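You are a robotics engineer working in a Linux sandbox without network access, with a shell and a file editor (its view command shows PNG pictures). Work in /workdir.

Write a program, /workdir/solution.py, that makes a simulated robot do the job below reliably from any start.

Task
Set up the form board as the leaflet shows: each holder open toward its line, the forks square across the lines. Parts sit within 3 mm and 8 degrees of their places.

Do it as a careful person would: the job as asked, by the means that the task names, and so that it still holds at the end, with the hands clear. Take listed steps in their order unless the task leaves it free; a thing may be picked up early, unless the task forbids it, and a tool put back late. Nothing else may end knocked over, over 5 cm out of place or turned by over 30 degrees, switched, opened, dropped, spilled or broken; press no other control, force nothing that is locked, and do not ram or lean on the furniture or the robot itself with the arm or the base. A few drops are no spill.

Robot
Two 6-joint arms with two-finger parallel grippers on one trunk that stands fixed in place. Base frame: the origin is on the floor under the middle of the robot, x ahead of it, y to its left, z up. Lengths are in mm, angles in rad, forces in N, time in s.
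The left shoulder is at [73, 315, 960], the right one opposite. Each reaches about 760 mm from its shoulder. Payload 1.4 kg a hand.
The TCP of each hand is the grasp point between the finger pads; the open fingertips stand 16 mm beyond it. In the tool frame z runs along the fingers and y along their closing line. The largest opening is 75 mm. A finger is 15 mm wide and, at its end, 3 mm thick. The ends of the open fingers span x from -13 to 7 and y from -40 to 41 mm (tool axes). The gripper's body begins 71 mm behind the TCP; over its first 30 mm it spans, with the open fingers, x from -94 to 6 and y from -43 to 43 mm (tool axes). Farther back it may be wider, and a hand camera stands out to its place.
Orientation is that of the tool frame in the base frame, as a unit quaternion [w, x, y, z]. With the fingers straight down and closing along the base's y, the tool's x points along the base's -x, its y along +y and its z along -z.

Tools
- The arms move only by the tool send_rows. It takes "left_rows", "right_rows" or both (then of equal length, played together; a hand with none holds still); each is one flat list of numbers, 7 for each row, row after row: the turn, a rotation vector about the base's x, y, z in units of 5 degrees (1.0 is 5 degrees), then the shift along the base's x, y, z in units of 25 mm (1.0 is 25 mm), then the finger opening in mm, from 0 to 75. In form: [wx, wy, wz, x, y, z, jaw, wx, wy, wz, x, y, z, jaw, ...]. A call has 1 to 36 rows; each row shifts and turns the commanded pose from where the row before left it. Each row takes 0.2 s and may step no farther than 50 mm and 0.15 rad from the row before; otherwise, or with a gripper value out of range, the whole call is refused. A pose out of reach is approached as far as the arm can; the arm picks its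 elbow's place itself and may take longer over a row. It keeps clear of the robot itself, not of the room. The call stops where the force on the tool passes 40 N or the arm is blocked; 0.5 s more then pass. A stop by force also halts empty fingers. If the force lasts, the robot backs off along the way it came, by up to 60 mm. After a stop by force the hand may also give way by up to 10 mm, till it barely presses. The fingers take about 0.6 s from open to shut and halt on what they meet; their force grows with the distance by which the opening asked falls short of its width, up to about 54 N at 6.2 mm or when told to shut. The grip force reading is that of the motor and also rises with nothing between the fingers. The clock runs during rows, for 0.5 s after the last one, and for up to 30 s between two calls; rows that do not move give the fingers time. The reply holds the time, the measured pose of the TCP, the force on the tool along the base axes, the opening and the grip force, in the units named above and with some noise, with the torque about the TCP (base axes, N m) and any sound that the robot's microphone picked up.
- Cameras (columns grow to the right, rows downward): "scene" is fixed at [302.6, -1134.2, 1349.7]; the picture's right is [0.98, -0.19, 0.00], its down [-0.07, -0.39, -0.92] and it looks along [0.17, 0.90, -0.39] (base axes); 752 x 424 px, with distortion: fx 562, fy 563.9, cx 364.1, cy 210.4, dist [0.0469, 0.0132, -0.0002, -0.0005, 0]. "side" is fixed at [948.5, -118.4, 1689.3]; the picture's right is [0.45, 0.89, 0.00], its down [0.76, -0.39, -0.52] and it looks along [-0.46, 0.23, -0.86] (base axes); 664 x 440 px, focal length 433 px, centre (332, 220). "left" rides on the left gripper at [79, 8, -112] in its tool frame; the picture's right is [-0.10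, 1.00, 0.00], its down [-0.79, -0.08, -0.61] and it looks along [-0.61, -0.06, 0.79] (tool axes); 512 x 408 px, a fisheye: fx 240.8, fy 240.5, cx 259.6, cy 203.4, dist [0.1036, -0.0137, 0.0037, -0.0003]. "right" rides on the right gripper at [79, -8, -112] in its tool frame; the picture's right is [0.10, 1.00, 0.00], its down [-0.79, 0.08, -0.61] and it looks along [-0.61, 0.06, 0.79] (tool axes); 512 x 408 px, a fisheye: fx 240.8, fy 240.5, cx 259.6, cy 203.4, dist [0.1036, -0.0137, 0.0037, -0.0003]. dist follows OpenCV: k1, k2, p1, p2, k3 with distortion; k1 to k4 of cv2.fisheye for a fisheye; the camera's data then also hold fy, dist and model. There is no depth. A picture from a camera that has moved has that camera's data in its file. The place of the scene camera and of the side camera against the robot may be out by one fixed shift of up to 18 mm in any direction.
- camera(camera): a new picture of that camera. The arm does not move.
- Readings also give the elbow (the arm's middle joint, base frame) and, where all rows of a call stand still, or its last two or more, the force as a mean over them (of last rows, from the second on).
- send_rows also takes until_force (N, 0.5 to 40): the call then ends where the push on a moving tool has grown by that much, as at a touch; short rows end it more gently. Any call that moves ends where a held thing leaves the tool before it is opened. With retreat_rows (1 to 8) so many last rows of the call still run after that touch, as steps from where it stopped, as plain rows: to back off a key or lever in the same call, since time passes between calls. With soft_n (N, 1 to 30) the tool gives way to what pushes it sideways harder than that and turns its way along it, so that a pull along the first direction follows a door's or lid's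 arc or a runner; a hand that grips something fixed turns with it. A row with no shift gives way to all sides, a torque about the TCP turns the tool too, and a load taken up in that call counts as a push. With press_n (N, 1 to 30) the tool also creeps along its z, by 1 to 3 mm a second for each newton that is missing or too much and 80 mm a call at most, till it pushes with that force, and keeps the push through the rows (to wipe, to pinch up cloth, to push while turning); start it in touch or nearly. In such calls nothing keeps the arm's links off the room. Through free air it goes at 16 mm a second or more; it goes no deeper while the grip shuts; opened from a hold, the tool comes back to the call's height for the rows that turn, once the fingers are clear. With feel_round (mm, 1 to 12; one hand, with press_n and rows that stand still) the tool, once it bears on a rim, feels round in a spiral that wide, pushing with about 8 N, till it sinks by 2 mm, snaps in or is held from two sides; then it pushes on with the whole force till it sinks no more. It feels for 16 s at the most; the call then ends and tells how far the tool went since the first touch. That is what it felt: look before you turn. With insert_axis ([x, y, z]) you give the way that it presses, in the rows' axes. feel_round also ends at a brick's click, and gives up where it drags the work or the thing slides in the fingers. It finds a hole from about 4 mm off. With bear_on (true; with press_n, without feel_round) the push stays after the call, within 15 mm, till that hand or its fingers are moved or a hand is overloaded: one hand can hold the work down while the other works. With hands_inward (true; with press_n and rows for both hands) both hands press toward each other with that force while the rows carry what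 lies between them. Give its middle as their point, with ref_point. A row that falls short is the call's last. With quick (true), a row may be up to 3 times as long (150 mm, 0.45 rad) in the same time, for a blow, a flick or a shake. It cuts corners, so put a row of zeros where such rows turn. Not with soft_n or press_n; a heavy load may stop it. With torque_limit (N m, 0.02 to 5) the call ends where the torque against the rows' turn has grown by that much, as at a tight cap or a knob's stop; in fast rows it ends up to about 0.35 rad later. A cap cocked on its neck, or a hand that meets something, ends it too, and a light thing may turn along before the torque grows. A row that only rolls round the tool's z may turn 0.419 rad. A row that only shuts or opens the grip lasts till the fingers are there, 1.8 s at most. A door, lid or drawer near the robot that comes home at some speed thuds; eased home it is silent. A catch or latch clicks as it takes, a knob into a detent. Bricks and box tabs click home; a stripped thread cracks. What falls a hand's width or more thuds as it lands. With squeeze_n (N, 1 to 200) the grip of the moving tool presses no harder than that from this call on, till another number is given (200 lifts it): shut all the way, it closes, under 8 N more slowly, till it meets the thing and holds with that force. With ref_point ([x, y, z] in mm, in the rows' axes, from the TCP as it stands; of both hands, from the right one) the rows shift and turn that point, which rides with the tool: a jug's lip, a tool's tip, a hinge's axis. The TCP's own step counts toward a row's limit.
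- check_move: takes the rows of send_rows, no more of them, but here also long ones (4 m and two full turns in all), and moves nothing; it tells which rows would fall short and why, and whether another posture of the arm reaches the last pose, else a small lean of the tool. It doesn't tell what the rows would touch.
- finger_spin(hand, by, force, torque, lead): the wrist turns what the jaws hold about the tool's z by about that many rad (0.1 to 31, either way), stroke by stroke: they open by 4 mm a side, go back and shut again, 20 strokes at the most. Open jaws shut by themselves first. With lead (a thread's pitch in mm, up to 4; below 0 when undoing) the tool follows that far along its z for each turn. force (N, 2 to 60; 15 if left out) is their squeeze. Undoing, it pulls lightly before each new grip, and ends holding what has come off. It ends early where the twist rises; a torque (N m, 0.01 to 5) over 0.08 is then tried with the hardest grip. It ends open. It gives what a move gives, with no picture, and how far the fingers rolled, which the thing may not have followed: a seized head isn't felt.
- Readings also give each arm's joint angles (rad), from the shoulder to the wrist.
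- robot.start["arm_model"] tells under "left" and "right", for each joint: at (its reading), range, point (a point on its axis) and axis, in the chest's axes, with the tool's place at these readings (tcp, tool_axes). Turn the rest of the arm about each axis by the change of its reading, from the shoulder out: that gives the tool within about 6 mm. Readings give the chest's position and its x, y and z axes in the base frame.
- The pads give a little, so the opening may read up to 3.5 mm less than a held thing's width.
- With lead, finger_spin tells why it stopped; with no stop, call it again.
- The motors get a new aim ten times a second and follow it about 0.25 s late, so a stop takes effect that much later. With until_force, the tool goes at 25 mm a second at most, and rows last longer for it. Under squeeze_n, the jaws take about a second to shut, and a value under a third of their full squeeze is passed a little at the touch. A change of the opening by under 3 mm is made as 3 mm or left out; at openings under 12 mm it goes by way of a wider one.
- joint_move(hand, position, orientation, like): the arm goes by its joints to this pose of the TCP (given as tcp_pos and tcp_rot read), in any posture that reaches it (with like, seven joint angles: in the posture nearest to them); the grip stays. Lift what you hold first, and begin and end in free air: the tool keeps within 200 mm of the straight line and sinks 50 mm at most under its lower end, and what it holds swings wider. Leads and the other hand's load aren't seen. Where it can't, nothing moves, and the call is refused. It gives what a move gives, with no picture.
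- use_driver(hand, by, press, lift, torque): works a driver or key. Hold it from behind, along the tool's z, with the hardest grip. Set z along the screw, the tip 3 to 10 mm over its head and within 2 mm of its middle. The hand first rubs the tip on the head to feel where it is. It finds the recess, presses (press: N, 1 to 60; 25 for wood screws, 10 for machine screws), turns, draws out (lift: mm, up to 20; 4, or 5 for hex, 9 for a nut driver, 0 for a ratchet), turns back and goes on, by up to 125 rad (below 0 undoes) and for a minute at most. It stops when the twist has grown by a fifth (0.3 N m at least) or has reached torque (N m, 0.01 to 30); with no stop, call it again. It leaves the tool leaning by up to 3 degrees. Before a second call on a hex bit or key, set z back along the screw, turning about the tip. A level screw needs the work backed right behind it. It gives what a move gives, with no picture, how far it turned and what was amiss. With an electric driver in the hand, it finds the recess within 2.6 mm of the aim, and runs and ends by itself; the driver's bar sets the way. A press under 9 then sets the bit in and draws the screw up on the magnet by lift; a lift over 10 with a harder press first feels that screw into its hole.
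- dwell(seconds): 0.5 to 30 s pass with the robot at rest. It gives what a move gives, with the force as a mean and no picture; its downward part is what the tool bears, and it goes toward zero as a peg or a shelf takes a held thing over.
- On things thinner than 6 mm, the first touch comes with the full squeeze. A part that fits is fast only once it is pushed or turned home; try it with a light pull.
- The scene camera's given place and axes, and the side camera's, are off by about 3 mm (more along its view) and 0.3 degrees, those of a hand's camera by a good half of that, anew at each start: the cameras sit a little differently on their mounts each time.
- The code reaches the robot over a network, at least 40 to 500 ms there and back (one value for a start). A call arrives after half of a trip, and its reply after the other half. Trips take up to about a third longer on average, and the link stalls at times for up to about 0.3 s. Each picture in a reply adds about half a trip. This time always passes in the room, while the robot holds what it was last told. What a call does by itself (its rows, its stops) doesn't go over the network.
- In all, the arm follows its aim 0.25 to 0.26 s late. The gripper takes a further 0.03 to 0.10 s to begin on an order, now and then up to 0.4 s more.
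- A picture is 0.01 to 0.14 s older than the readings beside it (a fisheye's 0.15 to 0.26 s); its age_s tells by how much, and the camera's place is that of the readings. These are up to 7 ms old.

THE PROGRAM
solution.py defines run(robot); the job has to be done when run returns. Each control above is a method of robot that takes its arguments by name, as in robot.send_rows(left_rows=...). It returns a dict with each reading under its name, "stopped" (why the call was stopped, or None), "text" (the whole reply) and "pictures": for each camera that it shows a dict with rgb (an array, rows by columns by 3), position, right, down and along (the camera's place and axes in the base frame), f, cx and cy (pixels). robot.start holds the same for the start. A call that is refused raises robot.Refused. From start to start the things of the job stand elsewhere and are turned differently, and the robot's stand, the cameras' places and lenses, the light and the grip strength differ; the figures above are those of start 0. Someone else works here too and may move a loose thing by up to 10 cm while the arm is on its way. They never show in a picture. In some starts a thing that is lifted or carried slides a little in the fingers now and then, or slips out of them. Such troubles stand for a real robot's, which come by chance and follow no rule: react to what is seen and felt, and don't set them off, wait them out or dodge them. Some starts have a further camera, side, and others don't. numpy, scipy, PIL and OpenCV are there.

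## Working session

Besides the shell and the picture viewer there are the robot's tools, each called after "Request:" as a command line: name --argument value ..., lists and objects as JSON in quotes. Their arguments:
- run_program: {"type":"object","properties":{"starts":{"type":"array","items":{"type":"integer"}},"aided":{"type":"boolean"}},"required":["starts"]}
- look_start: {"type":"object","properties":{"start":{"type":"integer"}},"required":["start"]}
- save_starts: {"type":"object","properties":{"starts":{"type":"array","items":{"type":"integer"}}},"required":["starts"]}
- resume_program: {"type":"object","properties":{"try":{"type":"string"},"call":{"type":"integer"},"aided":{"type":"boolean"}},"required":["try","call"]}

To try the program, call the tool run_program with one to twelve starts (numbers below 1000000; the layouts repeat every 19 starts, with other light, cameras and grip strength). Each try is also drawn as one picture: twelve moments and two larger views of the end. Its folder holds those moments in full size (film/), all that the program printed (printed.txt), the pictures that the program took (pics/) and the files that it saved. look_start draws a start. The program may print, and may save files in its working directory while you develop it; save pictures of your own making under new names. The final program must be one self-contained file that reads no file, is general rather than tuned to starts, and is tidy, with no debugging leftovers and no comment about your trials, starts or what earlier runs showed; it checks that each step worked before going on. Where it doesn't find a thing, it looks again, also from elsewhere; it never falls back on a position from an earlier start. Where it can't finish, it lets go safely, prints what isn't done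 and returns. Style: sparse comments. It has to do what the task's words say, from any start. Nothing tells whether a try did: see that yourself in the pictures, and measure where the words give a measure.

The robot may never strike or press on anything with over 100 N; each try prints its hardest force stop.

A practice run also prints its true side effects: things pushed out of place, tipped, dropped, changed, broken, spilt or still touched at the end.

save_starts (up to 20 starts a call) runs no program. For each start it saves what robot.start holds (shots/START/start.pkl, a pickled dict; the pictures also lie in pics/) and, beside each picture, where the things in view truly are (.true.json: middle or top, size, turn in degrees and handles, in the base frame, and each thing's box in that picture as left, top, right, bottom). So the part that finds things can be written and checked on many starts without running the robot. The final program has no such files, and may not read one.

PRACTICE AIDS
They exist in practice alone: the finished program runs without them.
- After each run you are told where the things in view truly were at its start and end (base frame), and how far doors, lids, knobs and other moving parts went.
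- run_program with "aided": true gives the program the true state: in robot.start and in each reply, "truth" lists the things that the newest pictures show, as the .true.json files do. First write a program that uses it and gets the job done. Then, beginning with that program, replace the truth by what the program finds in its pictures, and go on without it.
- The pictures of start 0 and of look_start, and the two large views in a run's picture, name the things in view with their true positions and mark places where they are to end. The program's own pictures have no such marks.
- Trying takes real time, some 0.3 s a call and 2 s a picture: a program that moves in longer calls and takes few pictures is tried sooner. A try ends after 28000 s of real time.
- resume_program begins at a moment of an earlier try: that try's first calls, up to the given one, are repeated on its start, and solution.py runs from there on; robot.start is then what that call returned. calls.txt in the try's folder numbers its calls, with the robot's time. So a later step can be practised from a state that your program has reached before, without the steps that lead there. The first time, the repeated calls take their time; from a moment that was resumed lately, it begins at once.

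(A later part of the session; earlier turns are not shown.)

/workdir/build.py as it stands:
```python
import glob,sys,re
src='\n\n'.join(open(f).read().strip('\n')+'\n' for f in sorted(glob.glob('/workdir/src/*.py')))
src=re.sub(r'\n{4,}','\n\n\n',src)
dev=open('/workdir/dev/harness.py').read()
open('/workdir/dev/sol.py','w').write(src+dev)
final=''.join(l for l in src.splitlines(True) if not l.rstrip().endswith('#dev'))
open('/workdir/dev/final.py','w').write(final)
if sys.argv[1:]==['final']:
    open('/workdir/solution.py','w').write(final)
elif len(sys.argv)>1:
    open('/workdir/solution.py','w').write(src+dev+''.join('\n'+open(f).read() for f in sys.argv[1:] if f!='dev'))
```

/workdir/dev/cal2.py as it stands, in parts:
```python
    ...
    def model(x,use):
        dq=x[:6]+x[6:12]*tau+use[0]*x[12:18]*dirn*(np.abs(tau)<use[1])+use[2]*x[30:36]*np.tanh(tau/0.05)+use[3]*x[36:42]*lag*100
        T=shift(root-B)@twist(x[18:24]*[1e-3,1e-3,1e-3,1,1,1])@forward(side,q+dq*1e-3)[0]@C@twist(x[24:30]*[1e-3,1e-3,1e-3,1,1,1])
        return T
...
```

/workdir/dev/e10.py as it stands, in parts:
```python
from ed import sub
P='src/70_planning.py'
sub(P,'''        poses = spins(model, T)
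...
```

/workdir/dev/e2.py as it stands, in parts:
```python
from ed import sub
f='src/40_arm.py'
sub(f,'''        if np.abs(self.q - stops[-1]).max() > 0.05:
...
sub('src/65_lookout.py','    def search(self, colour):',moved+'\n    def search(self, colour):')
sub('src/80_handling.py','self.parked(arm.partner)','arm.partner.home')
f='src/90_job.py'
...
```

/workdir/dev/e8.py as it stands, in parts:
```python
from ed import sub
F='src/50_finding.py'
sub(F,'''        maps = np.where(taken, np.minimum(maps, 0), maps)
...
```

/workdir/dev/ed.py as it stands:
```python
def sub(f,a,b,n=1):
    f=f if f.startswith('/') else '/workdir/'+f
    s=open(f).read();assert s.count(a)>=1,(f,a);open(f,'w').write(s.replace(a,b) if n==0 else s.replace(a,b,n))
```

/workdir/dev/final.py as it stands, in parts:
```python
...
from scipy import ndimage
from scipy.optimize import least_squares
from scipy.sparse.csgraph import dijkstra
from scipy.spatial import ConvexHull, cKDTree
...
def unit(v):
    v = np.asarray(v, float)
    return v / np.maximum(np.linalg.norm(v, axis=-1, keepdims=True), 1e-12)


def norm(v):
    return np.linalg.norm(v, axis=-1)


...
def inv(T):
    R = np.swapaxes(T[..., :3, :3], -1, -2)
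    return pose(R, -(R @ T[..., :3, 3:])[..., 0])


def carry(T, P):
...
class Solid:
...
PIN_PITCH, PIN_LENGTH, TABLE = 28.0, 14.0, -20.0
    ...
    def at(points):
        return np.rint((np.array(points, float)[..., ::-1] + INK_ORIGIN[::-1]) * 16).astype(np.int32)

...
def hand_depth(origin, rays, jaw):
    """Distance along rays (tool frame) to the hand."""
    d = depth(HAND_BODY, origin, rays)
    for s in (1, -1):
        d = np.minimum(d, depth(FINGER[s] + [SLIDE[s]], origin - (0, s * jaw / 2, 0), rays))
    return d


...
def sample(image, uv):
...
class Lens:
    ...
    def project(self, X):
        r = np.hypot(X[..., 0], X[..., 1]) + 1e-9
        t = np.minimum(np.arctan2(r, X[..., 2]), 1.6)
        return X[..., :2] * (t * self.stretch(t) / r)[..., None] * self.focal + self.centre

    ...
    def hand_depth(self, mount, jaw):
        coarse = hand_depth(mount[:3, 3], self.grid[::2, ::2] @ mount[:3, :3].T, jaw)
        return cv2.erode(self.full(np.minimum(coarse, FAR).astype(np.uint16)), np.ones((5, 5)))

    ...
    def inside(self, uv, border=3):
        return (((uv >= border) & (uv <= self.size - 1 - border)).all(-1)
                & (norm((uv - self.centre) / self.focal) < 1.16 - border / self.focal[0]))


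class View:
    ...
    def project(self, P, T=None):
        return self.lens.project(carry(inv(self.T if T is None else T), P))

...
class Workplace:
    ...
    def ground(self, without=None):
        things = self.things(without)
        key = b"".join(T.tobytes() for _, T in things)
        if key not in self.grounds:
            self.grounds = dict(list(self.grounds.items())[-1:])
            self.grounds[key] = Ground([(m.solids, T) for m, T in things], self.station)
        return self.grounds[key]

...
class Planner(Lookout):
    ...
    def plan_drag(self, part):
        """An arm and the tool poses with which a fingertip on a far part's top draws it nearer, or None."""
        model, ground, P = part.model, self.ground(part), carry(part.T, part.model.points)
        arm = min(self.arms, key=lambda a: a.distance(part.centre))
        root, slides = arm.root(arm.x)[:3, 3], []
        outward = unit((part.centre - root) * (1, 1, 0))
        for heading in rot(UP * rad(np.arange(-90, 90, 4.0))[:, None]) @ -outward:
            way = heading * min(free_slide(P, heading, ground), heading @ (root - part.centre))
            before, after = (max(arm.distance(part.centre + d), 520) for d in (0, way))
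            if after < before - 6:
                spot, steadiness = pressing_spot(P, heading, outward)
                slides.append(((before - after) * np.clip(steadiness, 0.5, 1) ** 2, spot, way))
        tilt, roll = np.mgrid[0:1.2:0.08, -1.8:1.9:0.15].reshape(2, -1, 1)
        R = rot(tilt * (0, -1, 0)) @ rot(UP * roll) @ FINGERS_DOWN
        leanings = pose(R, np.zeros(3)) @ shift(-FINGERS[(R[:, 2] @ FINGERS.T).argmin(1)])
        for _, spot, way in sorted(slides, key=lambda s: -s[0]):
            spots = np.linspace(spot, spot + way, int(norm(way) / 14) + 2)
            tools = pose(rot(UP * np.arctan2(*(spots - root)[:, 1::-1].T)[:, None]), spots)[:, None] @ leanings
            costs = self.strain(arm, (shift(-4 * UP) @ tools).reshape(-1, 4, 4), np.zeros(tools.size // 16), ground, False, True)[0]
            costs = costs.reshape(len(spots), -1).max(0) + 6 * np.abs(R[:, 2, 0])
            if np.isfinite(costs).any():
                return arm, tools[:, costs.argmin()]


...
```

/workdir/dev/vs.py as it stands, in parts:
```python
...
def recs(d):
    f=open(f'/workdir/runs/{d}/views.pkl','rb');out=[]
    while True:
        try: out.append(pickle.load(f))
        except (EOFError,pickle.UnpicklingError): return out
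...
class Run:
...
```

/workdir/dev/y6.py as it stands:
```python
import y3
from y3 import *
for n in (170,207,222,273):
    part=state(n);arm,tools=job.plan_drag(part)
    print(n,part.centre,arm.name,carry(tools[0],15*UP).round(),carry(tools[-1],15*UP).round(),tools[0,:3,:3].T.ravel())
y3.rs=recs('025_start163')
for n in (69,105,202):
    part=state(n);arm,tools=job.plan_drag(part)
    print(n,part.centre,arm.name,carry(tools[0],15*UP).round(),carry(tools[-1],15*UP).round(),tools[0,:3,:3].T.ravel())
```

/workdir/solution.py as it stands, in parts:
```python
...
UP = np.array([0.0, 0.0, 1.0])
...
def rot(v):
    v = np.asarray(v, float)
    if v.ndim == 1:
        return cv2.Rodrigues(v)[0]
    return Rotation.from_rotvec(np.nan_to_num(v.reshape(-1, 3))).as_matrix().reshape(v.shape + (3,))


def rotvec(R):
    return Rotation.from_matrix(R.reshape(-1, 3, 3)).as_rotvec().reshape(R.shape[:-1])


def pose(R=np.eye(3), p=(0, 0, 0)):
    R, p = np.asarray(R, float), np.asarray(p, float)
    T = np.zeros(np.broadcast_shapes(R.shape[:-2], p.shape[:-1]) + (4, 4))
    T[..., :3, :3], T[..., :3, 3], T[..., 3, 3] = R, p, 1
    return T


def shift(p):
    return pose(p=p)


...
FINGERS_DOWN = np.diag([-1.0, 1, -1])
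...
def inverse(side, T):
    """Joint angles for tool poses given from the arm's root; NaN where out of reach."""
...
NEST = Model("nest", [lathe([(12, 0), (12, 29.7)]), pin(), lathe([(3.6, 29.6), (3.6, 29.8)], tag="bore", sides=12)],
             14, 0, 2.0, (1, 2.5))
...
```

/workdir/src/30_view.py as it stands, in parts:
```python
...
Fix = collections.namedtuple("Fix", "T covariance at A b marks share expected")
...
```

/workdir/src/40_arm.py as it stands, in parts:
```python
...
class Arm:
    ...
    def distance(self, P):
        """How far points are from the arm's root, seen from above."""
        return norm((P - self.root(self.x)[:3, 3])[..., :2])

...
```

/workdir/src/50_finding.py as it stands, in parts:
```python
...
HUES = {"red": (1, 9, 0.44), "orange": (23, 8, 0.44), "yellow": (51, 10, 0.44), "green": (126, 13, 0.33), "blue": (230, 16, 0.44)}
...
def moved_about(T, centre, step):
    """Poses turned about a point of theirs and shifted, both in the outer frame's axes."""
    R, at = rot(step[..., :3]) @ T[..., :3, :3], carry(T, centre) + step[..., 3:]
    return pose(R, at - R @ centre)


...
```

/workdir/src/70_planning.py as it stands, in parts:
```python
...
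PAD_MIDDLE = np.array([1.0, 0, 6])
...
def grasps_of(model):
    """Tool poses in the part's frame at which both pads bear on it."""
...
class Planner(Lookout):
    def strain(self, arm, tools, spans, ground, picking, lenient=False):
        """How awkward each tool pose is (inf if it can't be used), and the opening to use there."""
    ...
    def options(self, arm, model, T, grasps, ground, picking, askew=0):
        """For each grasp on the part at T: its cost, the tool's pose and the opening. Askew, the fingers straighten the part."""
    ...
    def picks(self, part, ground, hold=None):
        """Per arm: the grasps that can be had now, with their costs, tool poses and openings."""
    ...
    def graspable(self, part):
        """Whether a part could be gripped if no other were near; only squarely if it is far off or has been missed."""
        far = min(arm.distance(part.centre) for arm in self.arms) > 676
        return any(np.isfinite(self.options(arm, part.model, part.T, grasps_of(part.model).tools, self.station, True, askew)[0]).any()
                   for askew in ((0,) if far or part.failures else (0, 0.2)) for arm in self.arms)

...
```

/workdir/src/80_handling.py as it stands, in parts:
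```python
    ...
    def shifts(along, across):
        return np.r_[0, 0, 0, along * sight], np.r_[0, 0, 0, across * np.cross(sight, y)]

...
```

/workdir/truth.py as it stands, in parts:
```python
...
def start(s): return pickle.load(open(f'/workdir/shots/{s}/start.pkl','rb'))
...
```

View /workdir/runs/028_start178/film.png

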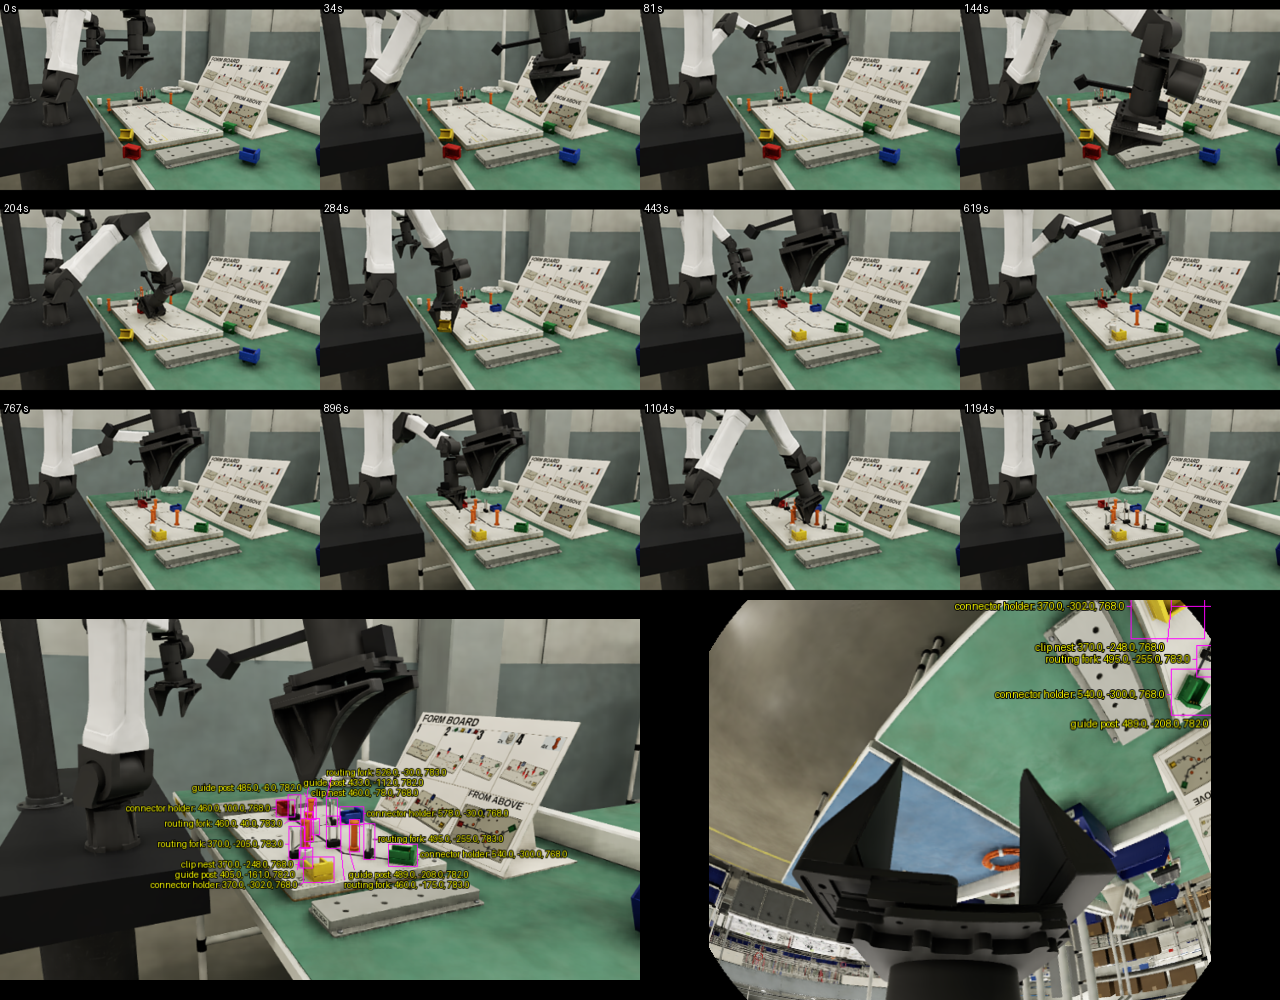

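```bash
cd /workdir/dev && cat > lf.py <<'E'
from vs import *
import glob,os
best={}
for d in sorted(glob.glob('/workdir/runs/0[12]*_start*'),reverse=True):
    d=os.path.basename(d);k=int(d.split('start')[1])%19
    if k in best or not os.path.exists(f'/workdir/runs/{d}/views.pkl') or d[:3] in('025','026','027','023'): continue
    rs=recs(d)
    if len(rs)<15 or rs[-1].get('leaflet') is None: continue
    R=Run(d);L=rs[-1]['leaflet']
    u,w=np.meshgrid(np.linspace(210,-210,420),np.linspace(1,0,300))
    P=carry(L,np.dstack([140*w,u,TABLE+265*w]))
    acc=np.zeros((300,420,3));wt=np.zeros((300,420))+1e-30
    for r in rs:
        if r['hold'] or r['n'] not in R.pics: continue
        p=dict(R.pics[r['n']][r['arm']]);p['rgb']=cv2.imdecode(p['rgb'],1)
        if r['arm'] not in R.lens: R.lens[r['arm']]=Lens(p)
        lens=R.lens[r['arm']];X=carry(inv(r['T']),P);uv=lens.project(X)
        hand=lens.hand_depth(r['mount'],r['jaw']);at=np.clip(uv.astype(int),0,lens.size-1)
        n=L[:3,:3]@unit((-265,0,140));ray=unit(r['T'][:3,3]-P)
        s=(lens.inside(uv,4)&(hand[at[...,1],at[...,0]]>1000))*np.clip(ray@n,0,1)/norm(X)**2
        s=(s*1e5)**6
        acc+=s[...,None]*sample(p['rgb'].astype(np.float32),uv);wt+=s
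    im=np.clip(acc/wt[...,None],0,255).astype(np.uint8).copy();cv2.putText(im,str(k),(380,25),0,.8,(255,0,0),2);best[k]=im
print(sorted(best))
ims=[best[k] for k in sorted(best)];ims+=[ims[0]*0]*(-len(ims)%4)
cv2.imwrite('/workdir/v/leaflets.png',np.vstack([np.hstack(ims[i:i+4]) for i in range(0,len(ims),4)])[...,::-1])
E
OMP_NUM_THREADS=1 timeout 570 python3 lf.py; grep -n "self" /workdir/dev/final.py | grep -v "^[0-9]*:    " | head
```

```text
[0, 1, 3, 4, 5, 6, 7, 8, 9, 10, 11, 12, 13, 14, 15, 16, 17, 18]
```

View /workdir/v/leaflets.png

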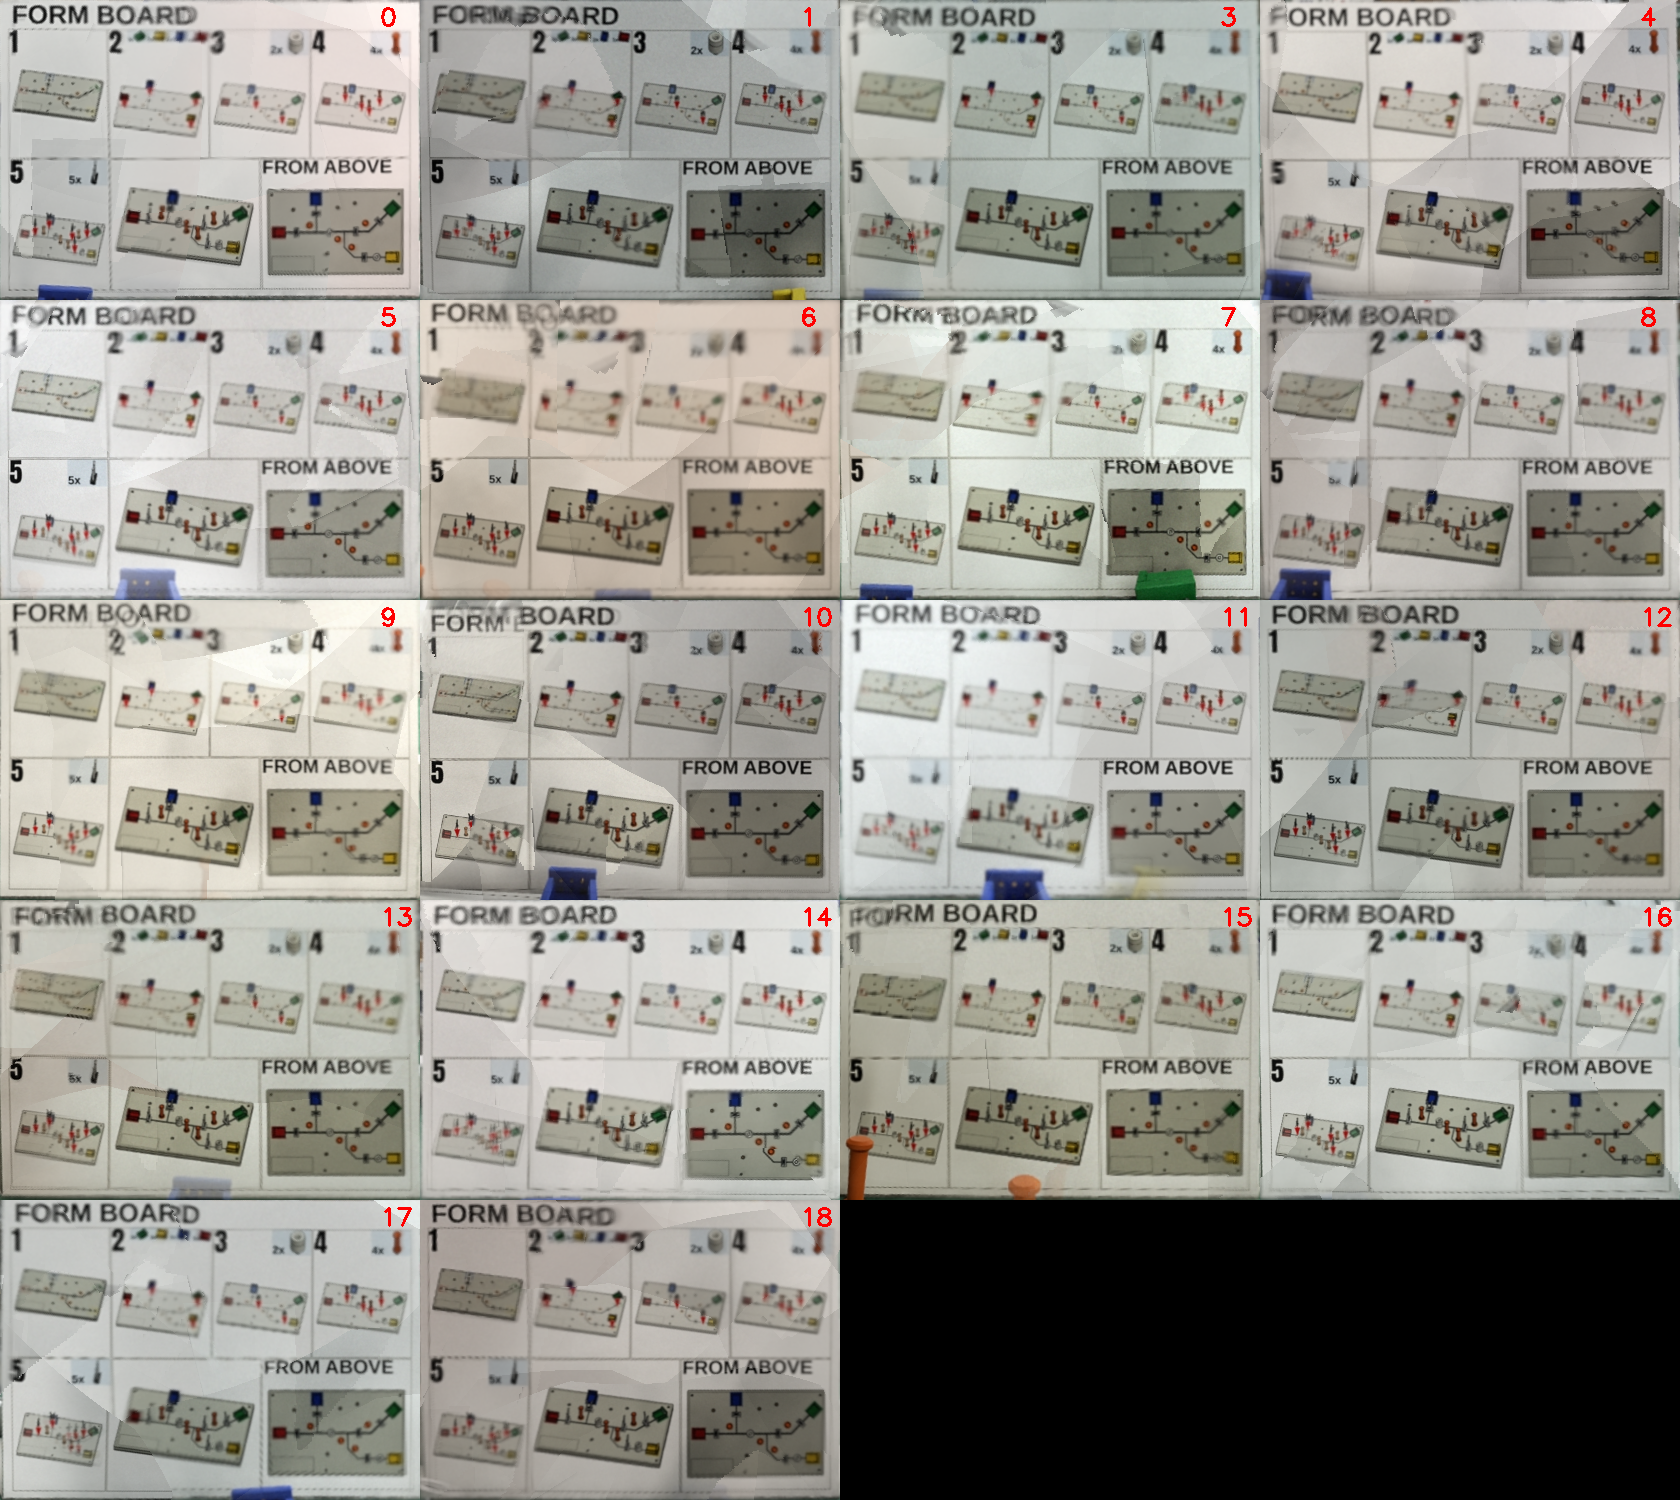

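```bash
cd /workdir/dev && cat > e1.py <<'E'
from ed import sub
sub('src/10_base.py','from scipy.optimize import least_squares\n','')
sub('src/70_planning.py','model, ground, P = part.model, self.ground(part), carry(part.T, part.model.points)','ground, P = self.ground(part), carry(part.T, part.model.points)')
E
python3 e1.py; cd ..; python3 build.py; awk 'length>130{print NR": "$0}' dev/final.py
```

```text
666:         return Fix(T, np.linalg.inv(A.T @ A + prior), at, reduced[:, :6], reduced[:, 6], marks, marks / max(expected, 1), expected)
728:         self.home = inverse(self.side, pose(rot(UP * 0.9 * self.side) @ rot((0, -0.25, 0)) @ FINGERS_DOWN, (200, 260 * self.side, 40)))
1115:         member = {c: ramp(saturation, s, s + 0.16) * ramp(np.abs((hue - h + 180) % 360 - 180), w + 6, w) for c, (h, w, s) in HUES.items()}
1837: RESTS = {"holder": [((0, 0, -1), 1), ((0, 0.67, -0.74), 1), ((0, -0.67, -0.74), 1), ((-1, 0, 0), 2), ((0, 1, 0), 2), ((0, -1, 0), 2)],
1954:         cost, opening = (x.reshape(spans.shape) for x in self.strain(arm, tools.reshape(-1, 4, 4), spans.ravel(), ground, picking))
1970:         found = [(T, 0.0 if norm(T[:2, 3] - SPARE_HOLES).min() < 1 else 0.4, 1) for T in seats if self.is_free(model, T, ground, 6)]
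1980:             level = np.abs(self.station.top(at + 1.3 * (P - at)) - at[2]).max() < 0.5 and TABLE - 1 < at[2] < (-10 if model is NEST else 1)
2031:                 rest = min((costs + self.options(arm, model, T, tools, ground, True)[0]).min() for arm, (tools, costs) in lasts.items())
2045:         easiest = sorted((p for p in picks if picks[p]), key=lambda p: min(x[1].min() for x in picks[p].values()) + 2 * p.failures)
2055:         return any(np.isfinite(self.options(arm, part.model, part.T, grasps_of(part.model).tools, self.station, True, askew)[0]).any()
2076:             costs = self.strain(arm, (shift(-4 * UP) @ tools).reshape(-1, 4, 4), np.zeros(tools.size // 16), ground, False, True)[0]
2108:         steps = np.concatenate([rotvec(poses[..., :3, :3] @ start[:3, :3].T), carry(poses, model.centre) - carry(start, model.centre)], -1)
2130:     slides = moved_about(H, carry(inv(H), PAD_MIDDLE), slides @ np.array([np.r_[y, 0, 0, 0], sink, np.r_[0, 0, 0, np.cross(y, sink[3:])]]))
2133:     gain -= best(np.tile(H, (4, 1, 1)), spread(0.015, 0.015 * pivot, *shifts(0.8, 1)), (0.015, 0.015, 0.015, 0.7, 0.8, 0.7), (4, 4, 3, 2, 2))[1]
```

```bash
cd /workdir/dev && cat > e1.py <<'E'
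from ed import sub
sub('src/30_view.py','''        return Fix(T, np.linalg.inv(A.T @ A + prior), at, reduced[:, :6], reduced[:, 6], marks, marks / max(expected, 1), expected)
''','''        share = marks / max(expected, 1)
        return Fix(T, np.linalg.inv(A.T @ A + prior), at, reduced[:, :6], reduced[:, 6], marks, share, expected)
''')
sub('src/40_arm.py','''        self.home = inverse(self.side, pose(rot(UP * 0.9 * self.side) @ rot((0, -0.25, 0)) @ FINGERS_DOWN, (200, 260 * self.side, 40)))
''','''        outward = rot(UP * 0.9 * self.side) @ rot((0, -0.25, 0)) @ FINGERS_DOWN
        self.home = inverse(self.side, pose(outward, (200, 260 * self.side, 40)))
''')
sub('src/50_finding.py',''' w + 6, w) for c, (h, w, s) in HUES.items()}''',''' w + 6, w)
                  for c, (h, w, s) in HUES.items()}''')
sub('src/70_planning.py',''' ((0, -0.67, -0.74), 1), ((-1, 0, 0), 2)''',''' ((0, -0.67, -0.74), 1),
                    ((-1, 0, 0), 2)''')
sub('src/70_planning.py','''        cost, opening = (x.reshape(spans.shape) for x in self.strain(arm, tools.reshape(-1, 4, 4), spans.ravel(), ground, picking))
''','''        found = self.strain(arm, tools.reshape(-1, 4, 4), spans.ravel(), ground, picking)
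        cost, opening = (x.reshape(spans.shape) for x in found)
''')
sub('src/70_planning.py','''.min() < 1 else 0.4, 1) for T in seats if''','''.min() < 1 else 0.4, 1)
                 for T in seats if''')
sub('src/70_planning.py','''.max() < 0.5 and TABLE - 1 < at[2] < (-10 if model is NEST else 1)
''','''.max() < 0.5
            level &= TABLE - 1 < at[2] < (-10 if model is NEST else 1)
''')
sub('src/70_planning.py','''ground, True)[0]).min() for arm, (tools, costs) in lasts.items())''','''ground, True)[0]).min()
                           for arm, (tools, costs) in lasts.items())''')
sub('src/70_planning.py','''for p in picks if picks[p]), key=lambda p:''','''for p in picks if picks[p]),
                         key=lambda p:''')
sub('src/70_planning.py','''        far = min(arm.distance(part.centre) for arm in self.arms) > 676
        return any(np.isfinite(self.options(arm, part.model, part.T, grasps_of(part.model).tools, self.station, True, askew)[0]).any()
''','''        far, grasps = min(arm.distance(part.centre) for arm in self.arms) > 676, grasps_of(part.model).tools
        return any(np.isfinite(self.options(arm, part.model, part.T, grasps, self.station, True, askew)[0]).any()
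''')
sub('src/70_planning.py','''            costs = self.strain(arm, (shift(-4 * UP) @ tools).reshape(-1, 4, 4), np.zeros(tools.size // 16), ground, False, True)[0]
''','''            pressed = shift(-4 * UP) @ tools.reshape(-1, 4, 4)
            costs = self.strain(arm, pressed, np.zeros(len(pressed)), ground, False, True)[0]
''')
sub('src/80_handling.py','''        steps = np.concatenate([rotvec(poses[..., :3, :3] @ start[:3, :3].T), carry(poses, model.centre) - carry(start, model.centre)], -1)
''','''        moves = carry(poses, model.centre) - carry(start, model.centre)
        steps = np.concatenate([rotvec(poses[..., :3, :3] @ start[:3, :3].T), moves], -1)
''')
sub('src/80_handling.py','''    slides = moved_about(H, carry(inv(H), PAD_MIDDLE), slides @ np.array([np.r_[y, 0, 0, 0], sink, np.r_[0, 0, 0, np.cross(y, sink[3:])]]))
''','''    slides = slides @ np.array([np.r_[y, 0, 0, 0], sink, np.r_[0, 0, 0, np.cross(y, sink[3:])]])
    slides = moved_about(H, carry(inv(H), PAD_MIDDLE), slides)
''')
sub('src/80_handling.py','''*shifts(0.8, 1)), (0.015, 0.015, 0.015,''','''*shifts(0.8, 1)),
                 (0.015, 0.015, 0.015,''')
E
python3 e1.py; cd ..; python3 build.py final; python3 dev/lint.py | cut -c1-200; cd dev; OMP_NUM_THREADS=1 python3 y6.py; cp ../solution.py final_a.py
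```

```text
never read: []
undefined self top
[]
['        self.ink = np.log(rgb.min(2) + 8)', '        paper = np.minimum(a, b)[np.arange(len(k)), k] > np.log(0.45 * self.white)', '        image = np.log(cut(self.image) + 40)', '            return 
170 [204.06 -60.36  -2.04] right [209. -44.  18.] [ 186. -152.   18.] [ 0.42 -0.89  0.18 -0.53 -0.4  -0.75  0.74  0.22 -0.64]
207 [195.37 -96.45   5.46] right [195. -94.  19.] [ 164. -185.   19.] [-0.18  0.98  0.06  0.64  0.07  0.77  0.75  0.18 -0.64]
222 [201.12 -96.28   1.2 ] right [208. -91.  18.] [ 179. -198.   18.] [-0.18  0.98  0.06  0.64  0.07  0.77  0.75  0.18 -0.64]
273 [216.82 -93.87   0.84] right [222. -85.  18.] [ 177. -173.   18.] [ 0.36 -0.91  0.18 -0.55 -0.36 -0.75  0.75  0.18 -0.64]
69 [207.04 -97.82   0.19] right [214. -92.  17.] [ 179. -194.   17.] [-0.18  0.98  0.06  0.64  0.07  0.77  0.75  0.18 -0.64]
105 [ 183.07 -122.77    2.82] right [ 184. -120.   28.] [ 174. -231.   28.] [-0.15  0.99  0.06  0.7   0.06  0.72  0.7   0.14 -0.7 ]
202 [ 185.81 -122.      2.93] right [ 187. -119.   29.] [ 174. -203.   29.] [-0.24  0.97 -0.05  0.61  0.2   0.77  0.76  0.15 -0.64]
```

Request:
run_program --starts '[201,202,203,204,205,206]'

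```text
start 201: the program ran to its end; ended at 1427 s after 723 calls; force stops 0; side effects: none; picture: runs/029_start201/film.png
truly, at the start (base frame, mm): clip nest middle [454.0, 416.0, 762.0], turned -32.0 degrees; clip nest middle [370.0, 150.0, 762.0], turned -167.0 degrees; guide post middle [531.0, 419.0, 776.0], turned 56.0 degrees; guide post middle [423.0, 364.0, 776.0], turned 169.0 degrees; guide post middle [510.0, 208.0, 776.0], turned -47.0 degrees; guide post middle [382.0, 251.0, 776.0], turned 98.0 degrees; routing fork middle [585.0, 312.0, 783.0], turned -90.0 degrees; routing fork middle [585.0, 258.0, 783.0], turned -90.0 degrees; routing fork middle [635.0, 312.0, 783.0], turned -90.0 degrees; routing fork middle [635.0, 258.0, 783.0], turned -90.0 degrees; routing fork middle [685.0, 312.0, 783.0], turned -90.0 degrees; connector holder middle [380.0, -306.0, 762.0], turned 53.0 degrees; connector holder middle [510.0, -317.0, 763.0], turned -23.0 degrees; connector holder middle [761.0, -110.0, 758.0], turned -97.0 degrees; connector holder middle [377.0, -222.0, 758.0], turned -36.0 degrees
truly, at the end (base frame, mm): clip nest middle [470.0, -198.0, 768.0], turned -31.0 degrees; clip nest middle [560.0, -28.0, 768.0], turned 168.0 degrees; guide post middle [505.0, -111.0, 782.0], turned 133.0 degrees; guide post middle [585.0, 44.0, 782.0], turned 65.0 degrees; guide post middle [533.0, -62.0, 782.0], turned -162.0 degrees; guide post middle [589.0, -158.0, 782.0], turned 13.0 degrees; routing fork middle [626.0, 20.0, 783.0], turned 0.0 degrees; routing fork middle [595.0, -205.0, 783.0], turned -46.0 degrees; routing fork middle [560.0, 90.0, 783.0], turned -90.0 degrees; routing fork middle [560.0, -125.0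, 783.0], turned -90.0 degrees; routing fork middle [470.0, -155.0, 783.0], turned -90.0 degrees; connector holder middle [560.0, 150.0, 768.0], turned 90.0 degrees; connector holder middle [678.0, 20.0, 768.0], turned -1.0 degrees; connector holder middle [470.0, -252.0, 768.0], turned -90.0 degrees; connector holder middle [640.0, -250.0, 768.0], turned -45.0 degrees

start 202: the program ran to its end; ended at 1032 s after 501 calls; force stops 0; side effects: none; picture: runs/029_start202/film.png
truly, at the start (base frame, mm): clip nest middle [537.0, 412.0, 762.0], turned 71.0 degrees; clip nest middle [495.0, 220.0, 762.0], turned -46.0 degrees; guide post middle [360.0, 390.0, 749.0], turned -97.0 degrees; guide post middle [435.0, 430.0, 776.0], turned 26.0 degrees; guide post middle [191.0, 199.0, 776.0], turned -176.0 degrees; guide post middle [360.0, 441.0, 776.0], turned 117.0 degrees; routing fork middle [385.0, 312.0, 783.0], turned -90.0 degrees; routing fork middle [385.0, 258.0, 783.0], turned -90.0 degrees; routing fork middle [435.0, 312.0, 783.0], turned -90.0 degrees; routing fork middle [435.0, 258.0, 783.0], turned -90.0 degrees; routing fork middle [485.0, 312.0, 783.0], turned -90.0 degrees; connector holder middle [475.0, -308.0, 758.0], turned -180.0 degrees; connector holder middle [560.0, -402.0, 762.0], turned -31.0 degrees; connector holder middle [367.0, -474.0, 762.0], turned 3.0 degrees; connector holder middle [238.0, -458.0, 762.0], turned 29.0 degrees; form board leaflet middle [701.0, 49.0, 873.0], turned -97.0 degrees
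truly, at the end (base frame, mm): clip nest middle [360.0, -28.0, 768.0], turned 150.0 degrees; clip nest middle [270.0, -198.0, 768.0], turned -41.0 degrees; guide post middle [305.0, -111.0, 782.0], turned -59.0 degrees; guide post middle [333.0, -62.0, 782.0], turned 132.0 degrees; guide post middle [389.0, -158.0, 782.0], turned -44.0 degrees; guide post middle [385.0, 44.0, 782.0], turned 63.0 degrees; routing fork middle [270.0, -155.0, 783.0], turned 90.0 degrees; routing fork middle [360.0, -125.0, 783.0], turned -90.0 degrees; routing fork middle [395.0, -205.0, 783.0], turned 135.0 degrees; routing fork middle [360.0, 90.0, 783.0], turned -90.0 degrees; routing fork middle [426.0, 20.0, 783.0], turned 180.0 degrees; connector holder middle [360.0, 150.0, 768.0], turned 90.0 degrees; connector holder middle [478.0, 21.0, 768.0], turned 0.0 degrees; connector holder middle [270.0, -252.0, 768.0], turned -90.0 degrees; connector holder middle [440.0, -250.0, 768.0], turned -45.0 degrees

start 203: the program ran to its end; ended at 1302 s after 662 calls; force stops 0; side effects: none; picture: runs/029_start203/film.png
truly, at the start (base frame, mm): clip nest middle [332.0, 143.0, 762.0], turned -92.0 degrees; clip nest middle [593.0, 162.0, 753.0], turned -2.0 degrees; guide post middle [341.0, 184.0, 776.0], turned -63.0 degrees; guide post middle [488.0, 409.0, 776.0], turned -12.0 degrees; guide post middle [500.0, 338.0, 749.0], turned 15.0 degrees; guide post middle [586.0, 348.0, 776.0], turned 82.0 degrees; routing fork middle [535.0, 262.0, 783.0], turned -90.0 degrees; routing fork middle [535.0, 208.0, 783.0], turned -90.0 degrees; routing fork middle [585.0, 262.0, 783.0], turned -90.0 degrees; routing fork middle [585.0, 208.0, 783.0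], turned -90.0 degrees; routing fork middle [635.0, 262.0, 783.0], turned -90.0 degrees; connector holder middle [331.0, -200.0, 762.0], turned -132.0 degrees; connector holder middle [411.0, -358.0, 758.0], turned 178.0 degrees; connector holder middle [543.0, -545.0, 762.0], turned 33.0 degrees; connector holder middle [457.0, -564.0, 762.0], turned -174.0 degrees
truly, at the end (base frame, mm): clip nest middle [510.0, -78.0, 768.0], turned -170.0 degrees; clip nest middle [420.0, -248.0, 768.0], turned -161.0 degrees; guide post middle [539.0, -208.0, 782.0], turned -109.0 degrees; guide post middle [535.0, -6.0, 782.0], turned -25.0 degrees; guide post middle [455.0, -161.0, 782.0], turned -60.0 degrees; guide post middle [483.0, -112.0, 782.0], turned 164.0 degrees; routing fork middle [576.0, -29.0, 783.0], turned 0.0 degrees; routing fork middle [510.0, -175.0, 783.0], turned -90.0 degrees; routing fork middle [510.0, 40.0, 783.0], turned -91.0 degrees; routing fork middle [545.0, -255.0, 783.0], turned -46.0 degrees; routing fork middle [420.0, -205.0, 783.0], turned 90.0 degrees; connector holder middle [510.0, 100.0, 768.0], turned 90.0 degrees; connector holder middle [628.0, -30.0, 768.0], turned 0.0 degrees; connector holder middle [420.0, -302.0, 768.0], turned -90.0 degrees; connector holder middle [590.0, -300.0, 768.0], turned -45.0 degrees

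start 204: the program ran to its end; ended at 1172 s after 577 calls; force stops 0; side effects: none; picture: runs/029_start204/film.png
truly, at the start (base frame, mm): clip nest middle [531.0, 312.0, 753.0], turned 20.0 degrees; clip nest middle [470.0, 312.0, 753.0], turned 90.0 degrees; guide post middle [721.0, 443.0, 776.0], turned -142.0 degrees; guide post middle [341.0, 174.0, 776.0], turned -32.0 degrees; guide post middle [410.0, 310.0, 767.0], turned -93.0 degrees; guide post middle [532.0, 551.0, 776.0], turned -22.0 degrees; routing fork middle [535.0, 412.0, 783.0], turned -90.0 degrees; routing fork middle [535.0, 358.0, 783.0], turned -90.0 degrees; routing fork middle [585.0, 412.0, 783.0], turned -90.0 degrees; routing fork middle [585.0, 358.0, 783.0], turned -90.0 degrees; routing fork middle [635.0, 412.0, 783.0], turned -90.0 degrees; connector holder middle [571.0, -219.0, 767.0], turned -121.0 degrees; connector holder middle [453.0, -414.0, 762.0], turned 144.0 degrees; connector holder middle [737.0, -281.0, 762.0], turned 135.0 degrees; connector holder middle [474.0, -346.0, 762.0], turned -90.0 degrees
truly, at the end (base frame, mm): clip nest middle [420.0, -98.0, 768.0], turned -150.0 degrees; clip nest middle [510.0, 72.0, 768.0], turned 54.0 degrees; guide post middle [455.0, -11.0, 782.0], turned -129.0 degrees; guide post middle [539.0, -58.0, 782.0], turned -59.0 degrees; guide post middle [483.0, 38.0, 782.0], turned 30.0 degrees; guide post middle [535.0, 144.0, 782.0], turned -65.0 degrees; routing fork middle [576.0, 120.0, 783.0], turned 180.0 degrees; routing fork middle [545.0, -105.0, 783.0], turned -46.0 degrees; routing fork middle [510.0, -25.0, 783.0], turned -90.0 degrees; routing fork middle [510.0, 190.0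, 783.0], turned -90.0 degrees; routing fork middle [420.0, -55.0, 783.0], turned -89.0 degrees; connector holder middle [510.0, 250.0, 768.0], turned 90.0 degrees; connector holder middle [628.0, 120.0, 768.0], turned 0.0 degrees; connector holder middle [420.0, -152.0, 768.0], turned -90.0 degrees; connector holder middle [590.0, -150.0, 768.0], turned -45.0 degrees

start 205: the program ran to its end; ended at 1342 s after 596 calls; force stops 0; side effects: none; picture: runs/029_start205/film.png
truly, at the start (base frame, mm): clip nest middle [294.0, 299.0, 762.0], turned 109.0 degrees; clip nest middle [561.0, 313.0, 762.0], turned -52.0 degrees; guide post middle [500.0, 304.0, 776.0], turned -170.0 degrees; guide post middle [627.0, -140.0, 777.0], turned -111.0 degrees; guide post middle [678.0, 39.0, 776.0], turned -110.0 degrees; guide post middle [403.0, 291.0, 776.0], turned 34.0 degrees; routing fork middle [485.0, 212.0, 783.0], turned -90.0 degrees; routing fork middle [485.0, 158.0, 783.0], turned -90.0 degrees; routing fork middle [535.0, 212.0, 783.0], turned -90.0 degrees; routing fork middle [535.0, 158.0, 783.0], turned -90.0 degrees; routing fork middle [585.0, 212.0, 783.0], turned -90.0 degrees; connector holder middle [356.0, -409.0, 758.0], turned 179.0 degrees; connector holder middle [282.0, -389.0, 758.0], turned -17.0 degrees; connector holder middle [562.0, -537.0, 762.0], turned 59.0 degrees; connector holder middle [288.0, -230.0, 765.0], turned -170.0 degrees
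truly, at the end (base frame, mm): clip nest middle [370.0, -298.0, 768.0], turned -33.0 degrees; clip nest middle [460.0, -128.0, 768.0], turned -12.0 degrees; guide post middle [485.0, -56.0, 782.0], turned 159.0 degrees; guide post middle [489.0, -258.0, 782.0], turned -178.0 degrees; guide post middle [405.0, -211.0, 782.0], turned -119.0 degrees; guide post middle [433.0, -162.0, 782.0], turned 6.0 degrees; routing fork middle [460.0, -225.0, 783.0], turned -90.0 degrees; routing fork middle [495.0, -305.0, 783.0], turned -45.0 degrees; routing fork middle [460.0, -10.0, 783.0], turned -89.0 degrees; routing fork middle [526.0, -80.0, 783.0], turned 1.0 degrees; routing fork middle [370.0, -255.0, 783.0], turned 91.0 degrees; connector holder middle [460.0, 50.0, 768.0], turned 90.0 degrees; connector holder middle [578.0, -80.0, 768.0], turned 0.0 degrees; connector holder middle [370.0, -352.0, 768.0], turned -90.0 degrees; connector holder middle [540.0, -350.0, 768.0], turned -45.0 degrees

start 206: the program ran to its end; ended at 1044 s after 517 calls; force stops 0; side effects: none; picture: runs/029_start206/film.png
truly, at the start (base frame, mm): clip nest middle [285.0, 362.0, 753.0], turned -169.0 degrees; clip nest middle [223.0, 139.0, 762.0], turned 120.0 degrees; guide post middle [419.0, 533.0, 749.0], turned 92.0 degrees; guide post middle [694.0, 467.0, 776.0], turned -158.0 degrees; guide post middle [246.0, 522.0, 777.0], turned 121.0 degrees; guide post middle [229.0, 199.0, 776.0], turned -119.0 degrees; routing fork middle [435.0, 462.0, 783.0], turned -90.0 degrees; routing fork middle [435.0, 408.0, 783.0], turned -90.0 degrees; routing fork middle [485.0, 462.0, 783.0], turned -90.0 degrees; routing fork middle [485.0, 408.0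, 783.0], turned -90.0 degrees; routing fork middle [535.0, 462.0, 783.0], turned -90.0 degrees; connector holder middle [270.0, -328.0, 762.0], turned -74.0 degrees; connector holder middle [609.0, -115.0, 758.0], turned 80.0 degrees; connector holder middle [507.0, -317.0, 758.0], turned 154.0 degrees; connector holder middle [420.0, -312.0, 762.0], turned -177.0 degrees
truly, at the end (base frame, mm): clip nest middle [320.0, -48.0, 768.0], turned -15.0 degrees; clip nest middle [410.0, 122.0, 768.0], turned -163.0 degrees; guide post middle [355.0, 39.0, 782.0], turned -165.0 degrees; guide post middle [383.0, 88.0, 782.0], turned -176.0 degrees; guide post middle [439.0, -8.0, 782.0], turned 80.0 degrees; guide post middle [435.0, 194.0, 782.0], turned -33.0 degrees; routing fork middle [410.0, 240.0, 783.0], turned -90.0 degrees; routing fork middle [445.0, -55.0, 783.0], turned -45.0 degrees; routing fork middle [410.0, 25.0, 783.0], turned -90.0 degrees; routing fork middle [476.0, 170.0, 783.0], turned -180.0 degrees; routing fork middle [320.0, -5.0, 783.0], turned -89.0 degrees; connector holder middle [410.0, 300.0, 768.0], turned 89.0 degrees; connector holder middle [528.0, 170.0, 768.0], turned 0.0 degrees; connector holder middle [320.0, -102.0, 768.0], turned -90.0 degrees; connector holder middle [490.0, -100.0, 768.0], turned -45.0 degrees
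```

```bash
cd /workdir && python3 build.py dev
```

```text
(no output)
```

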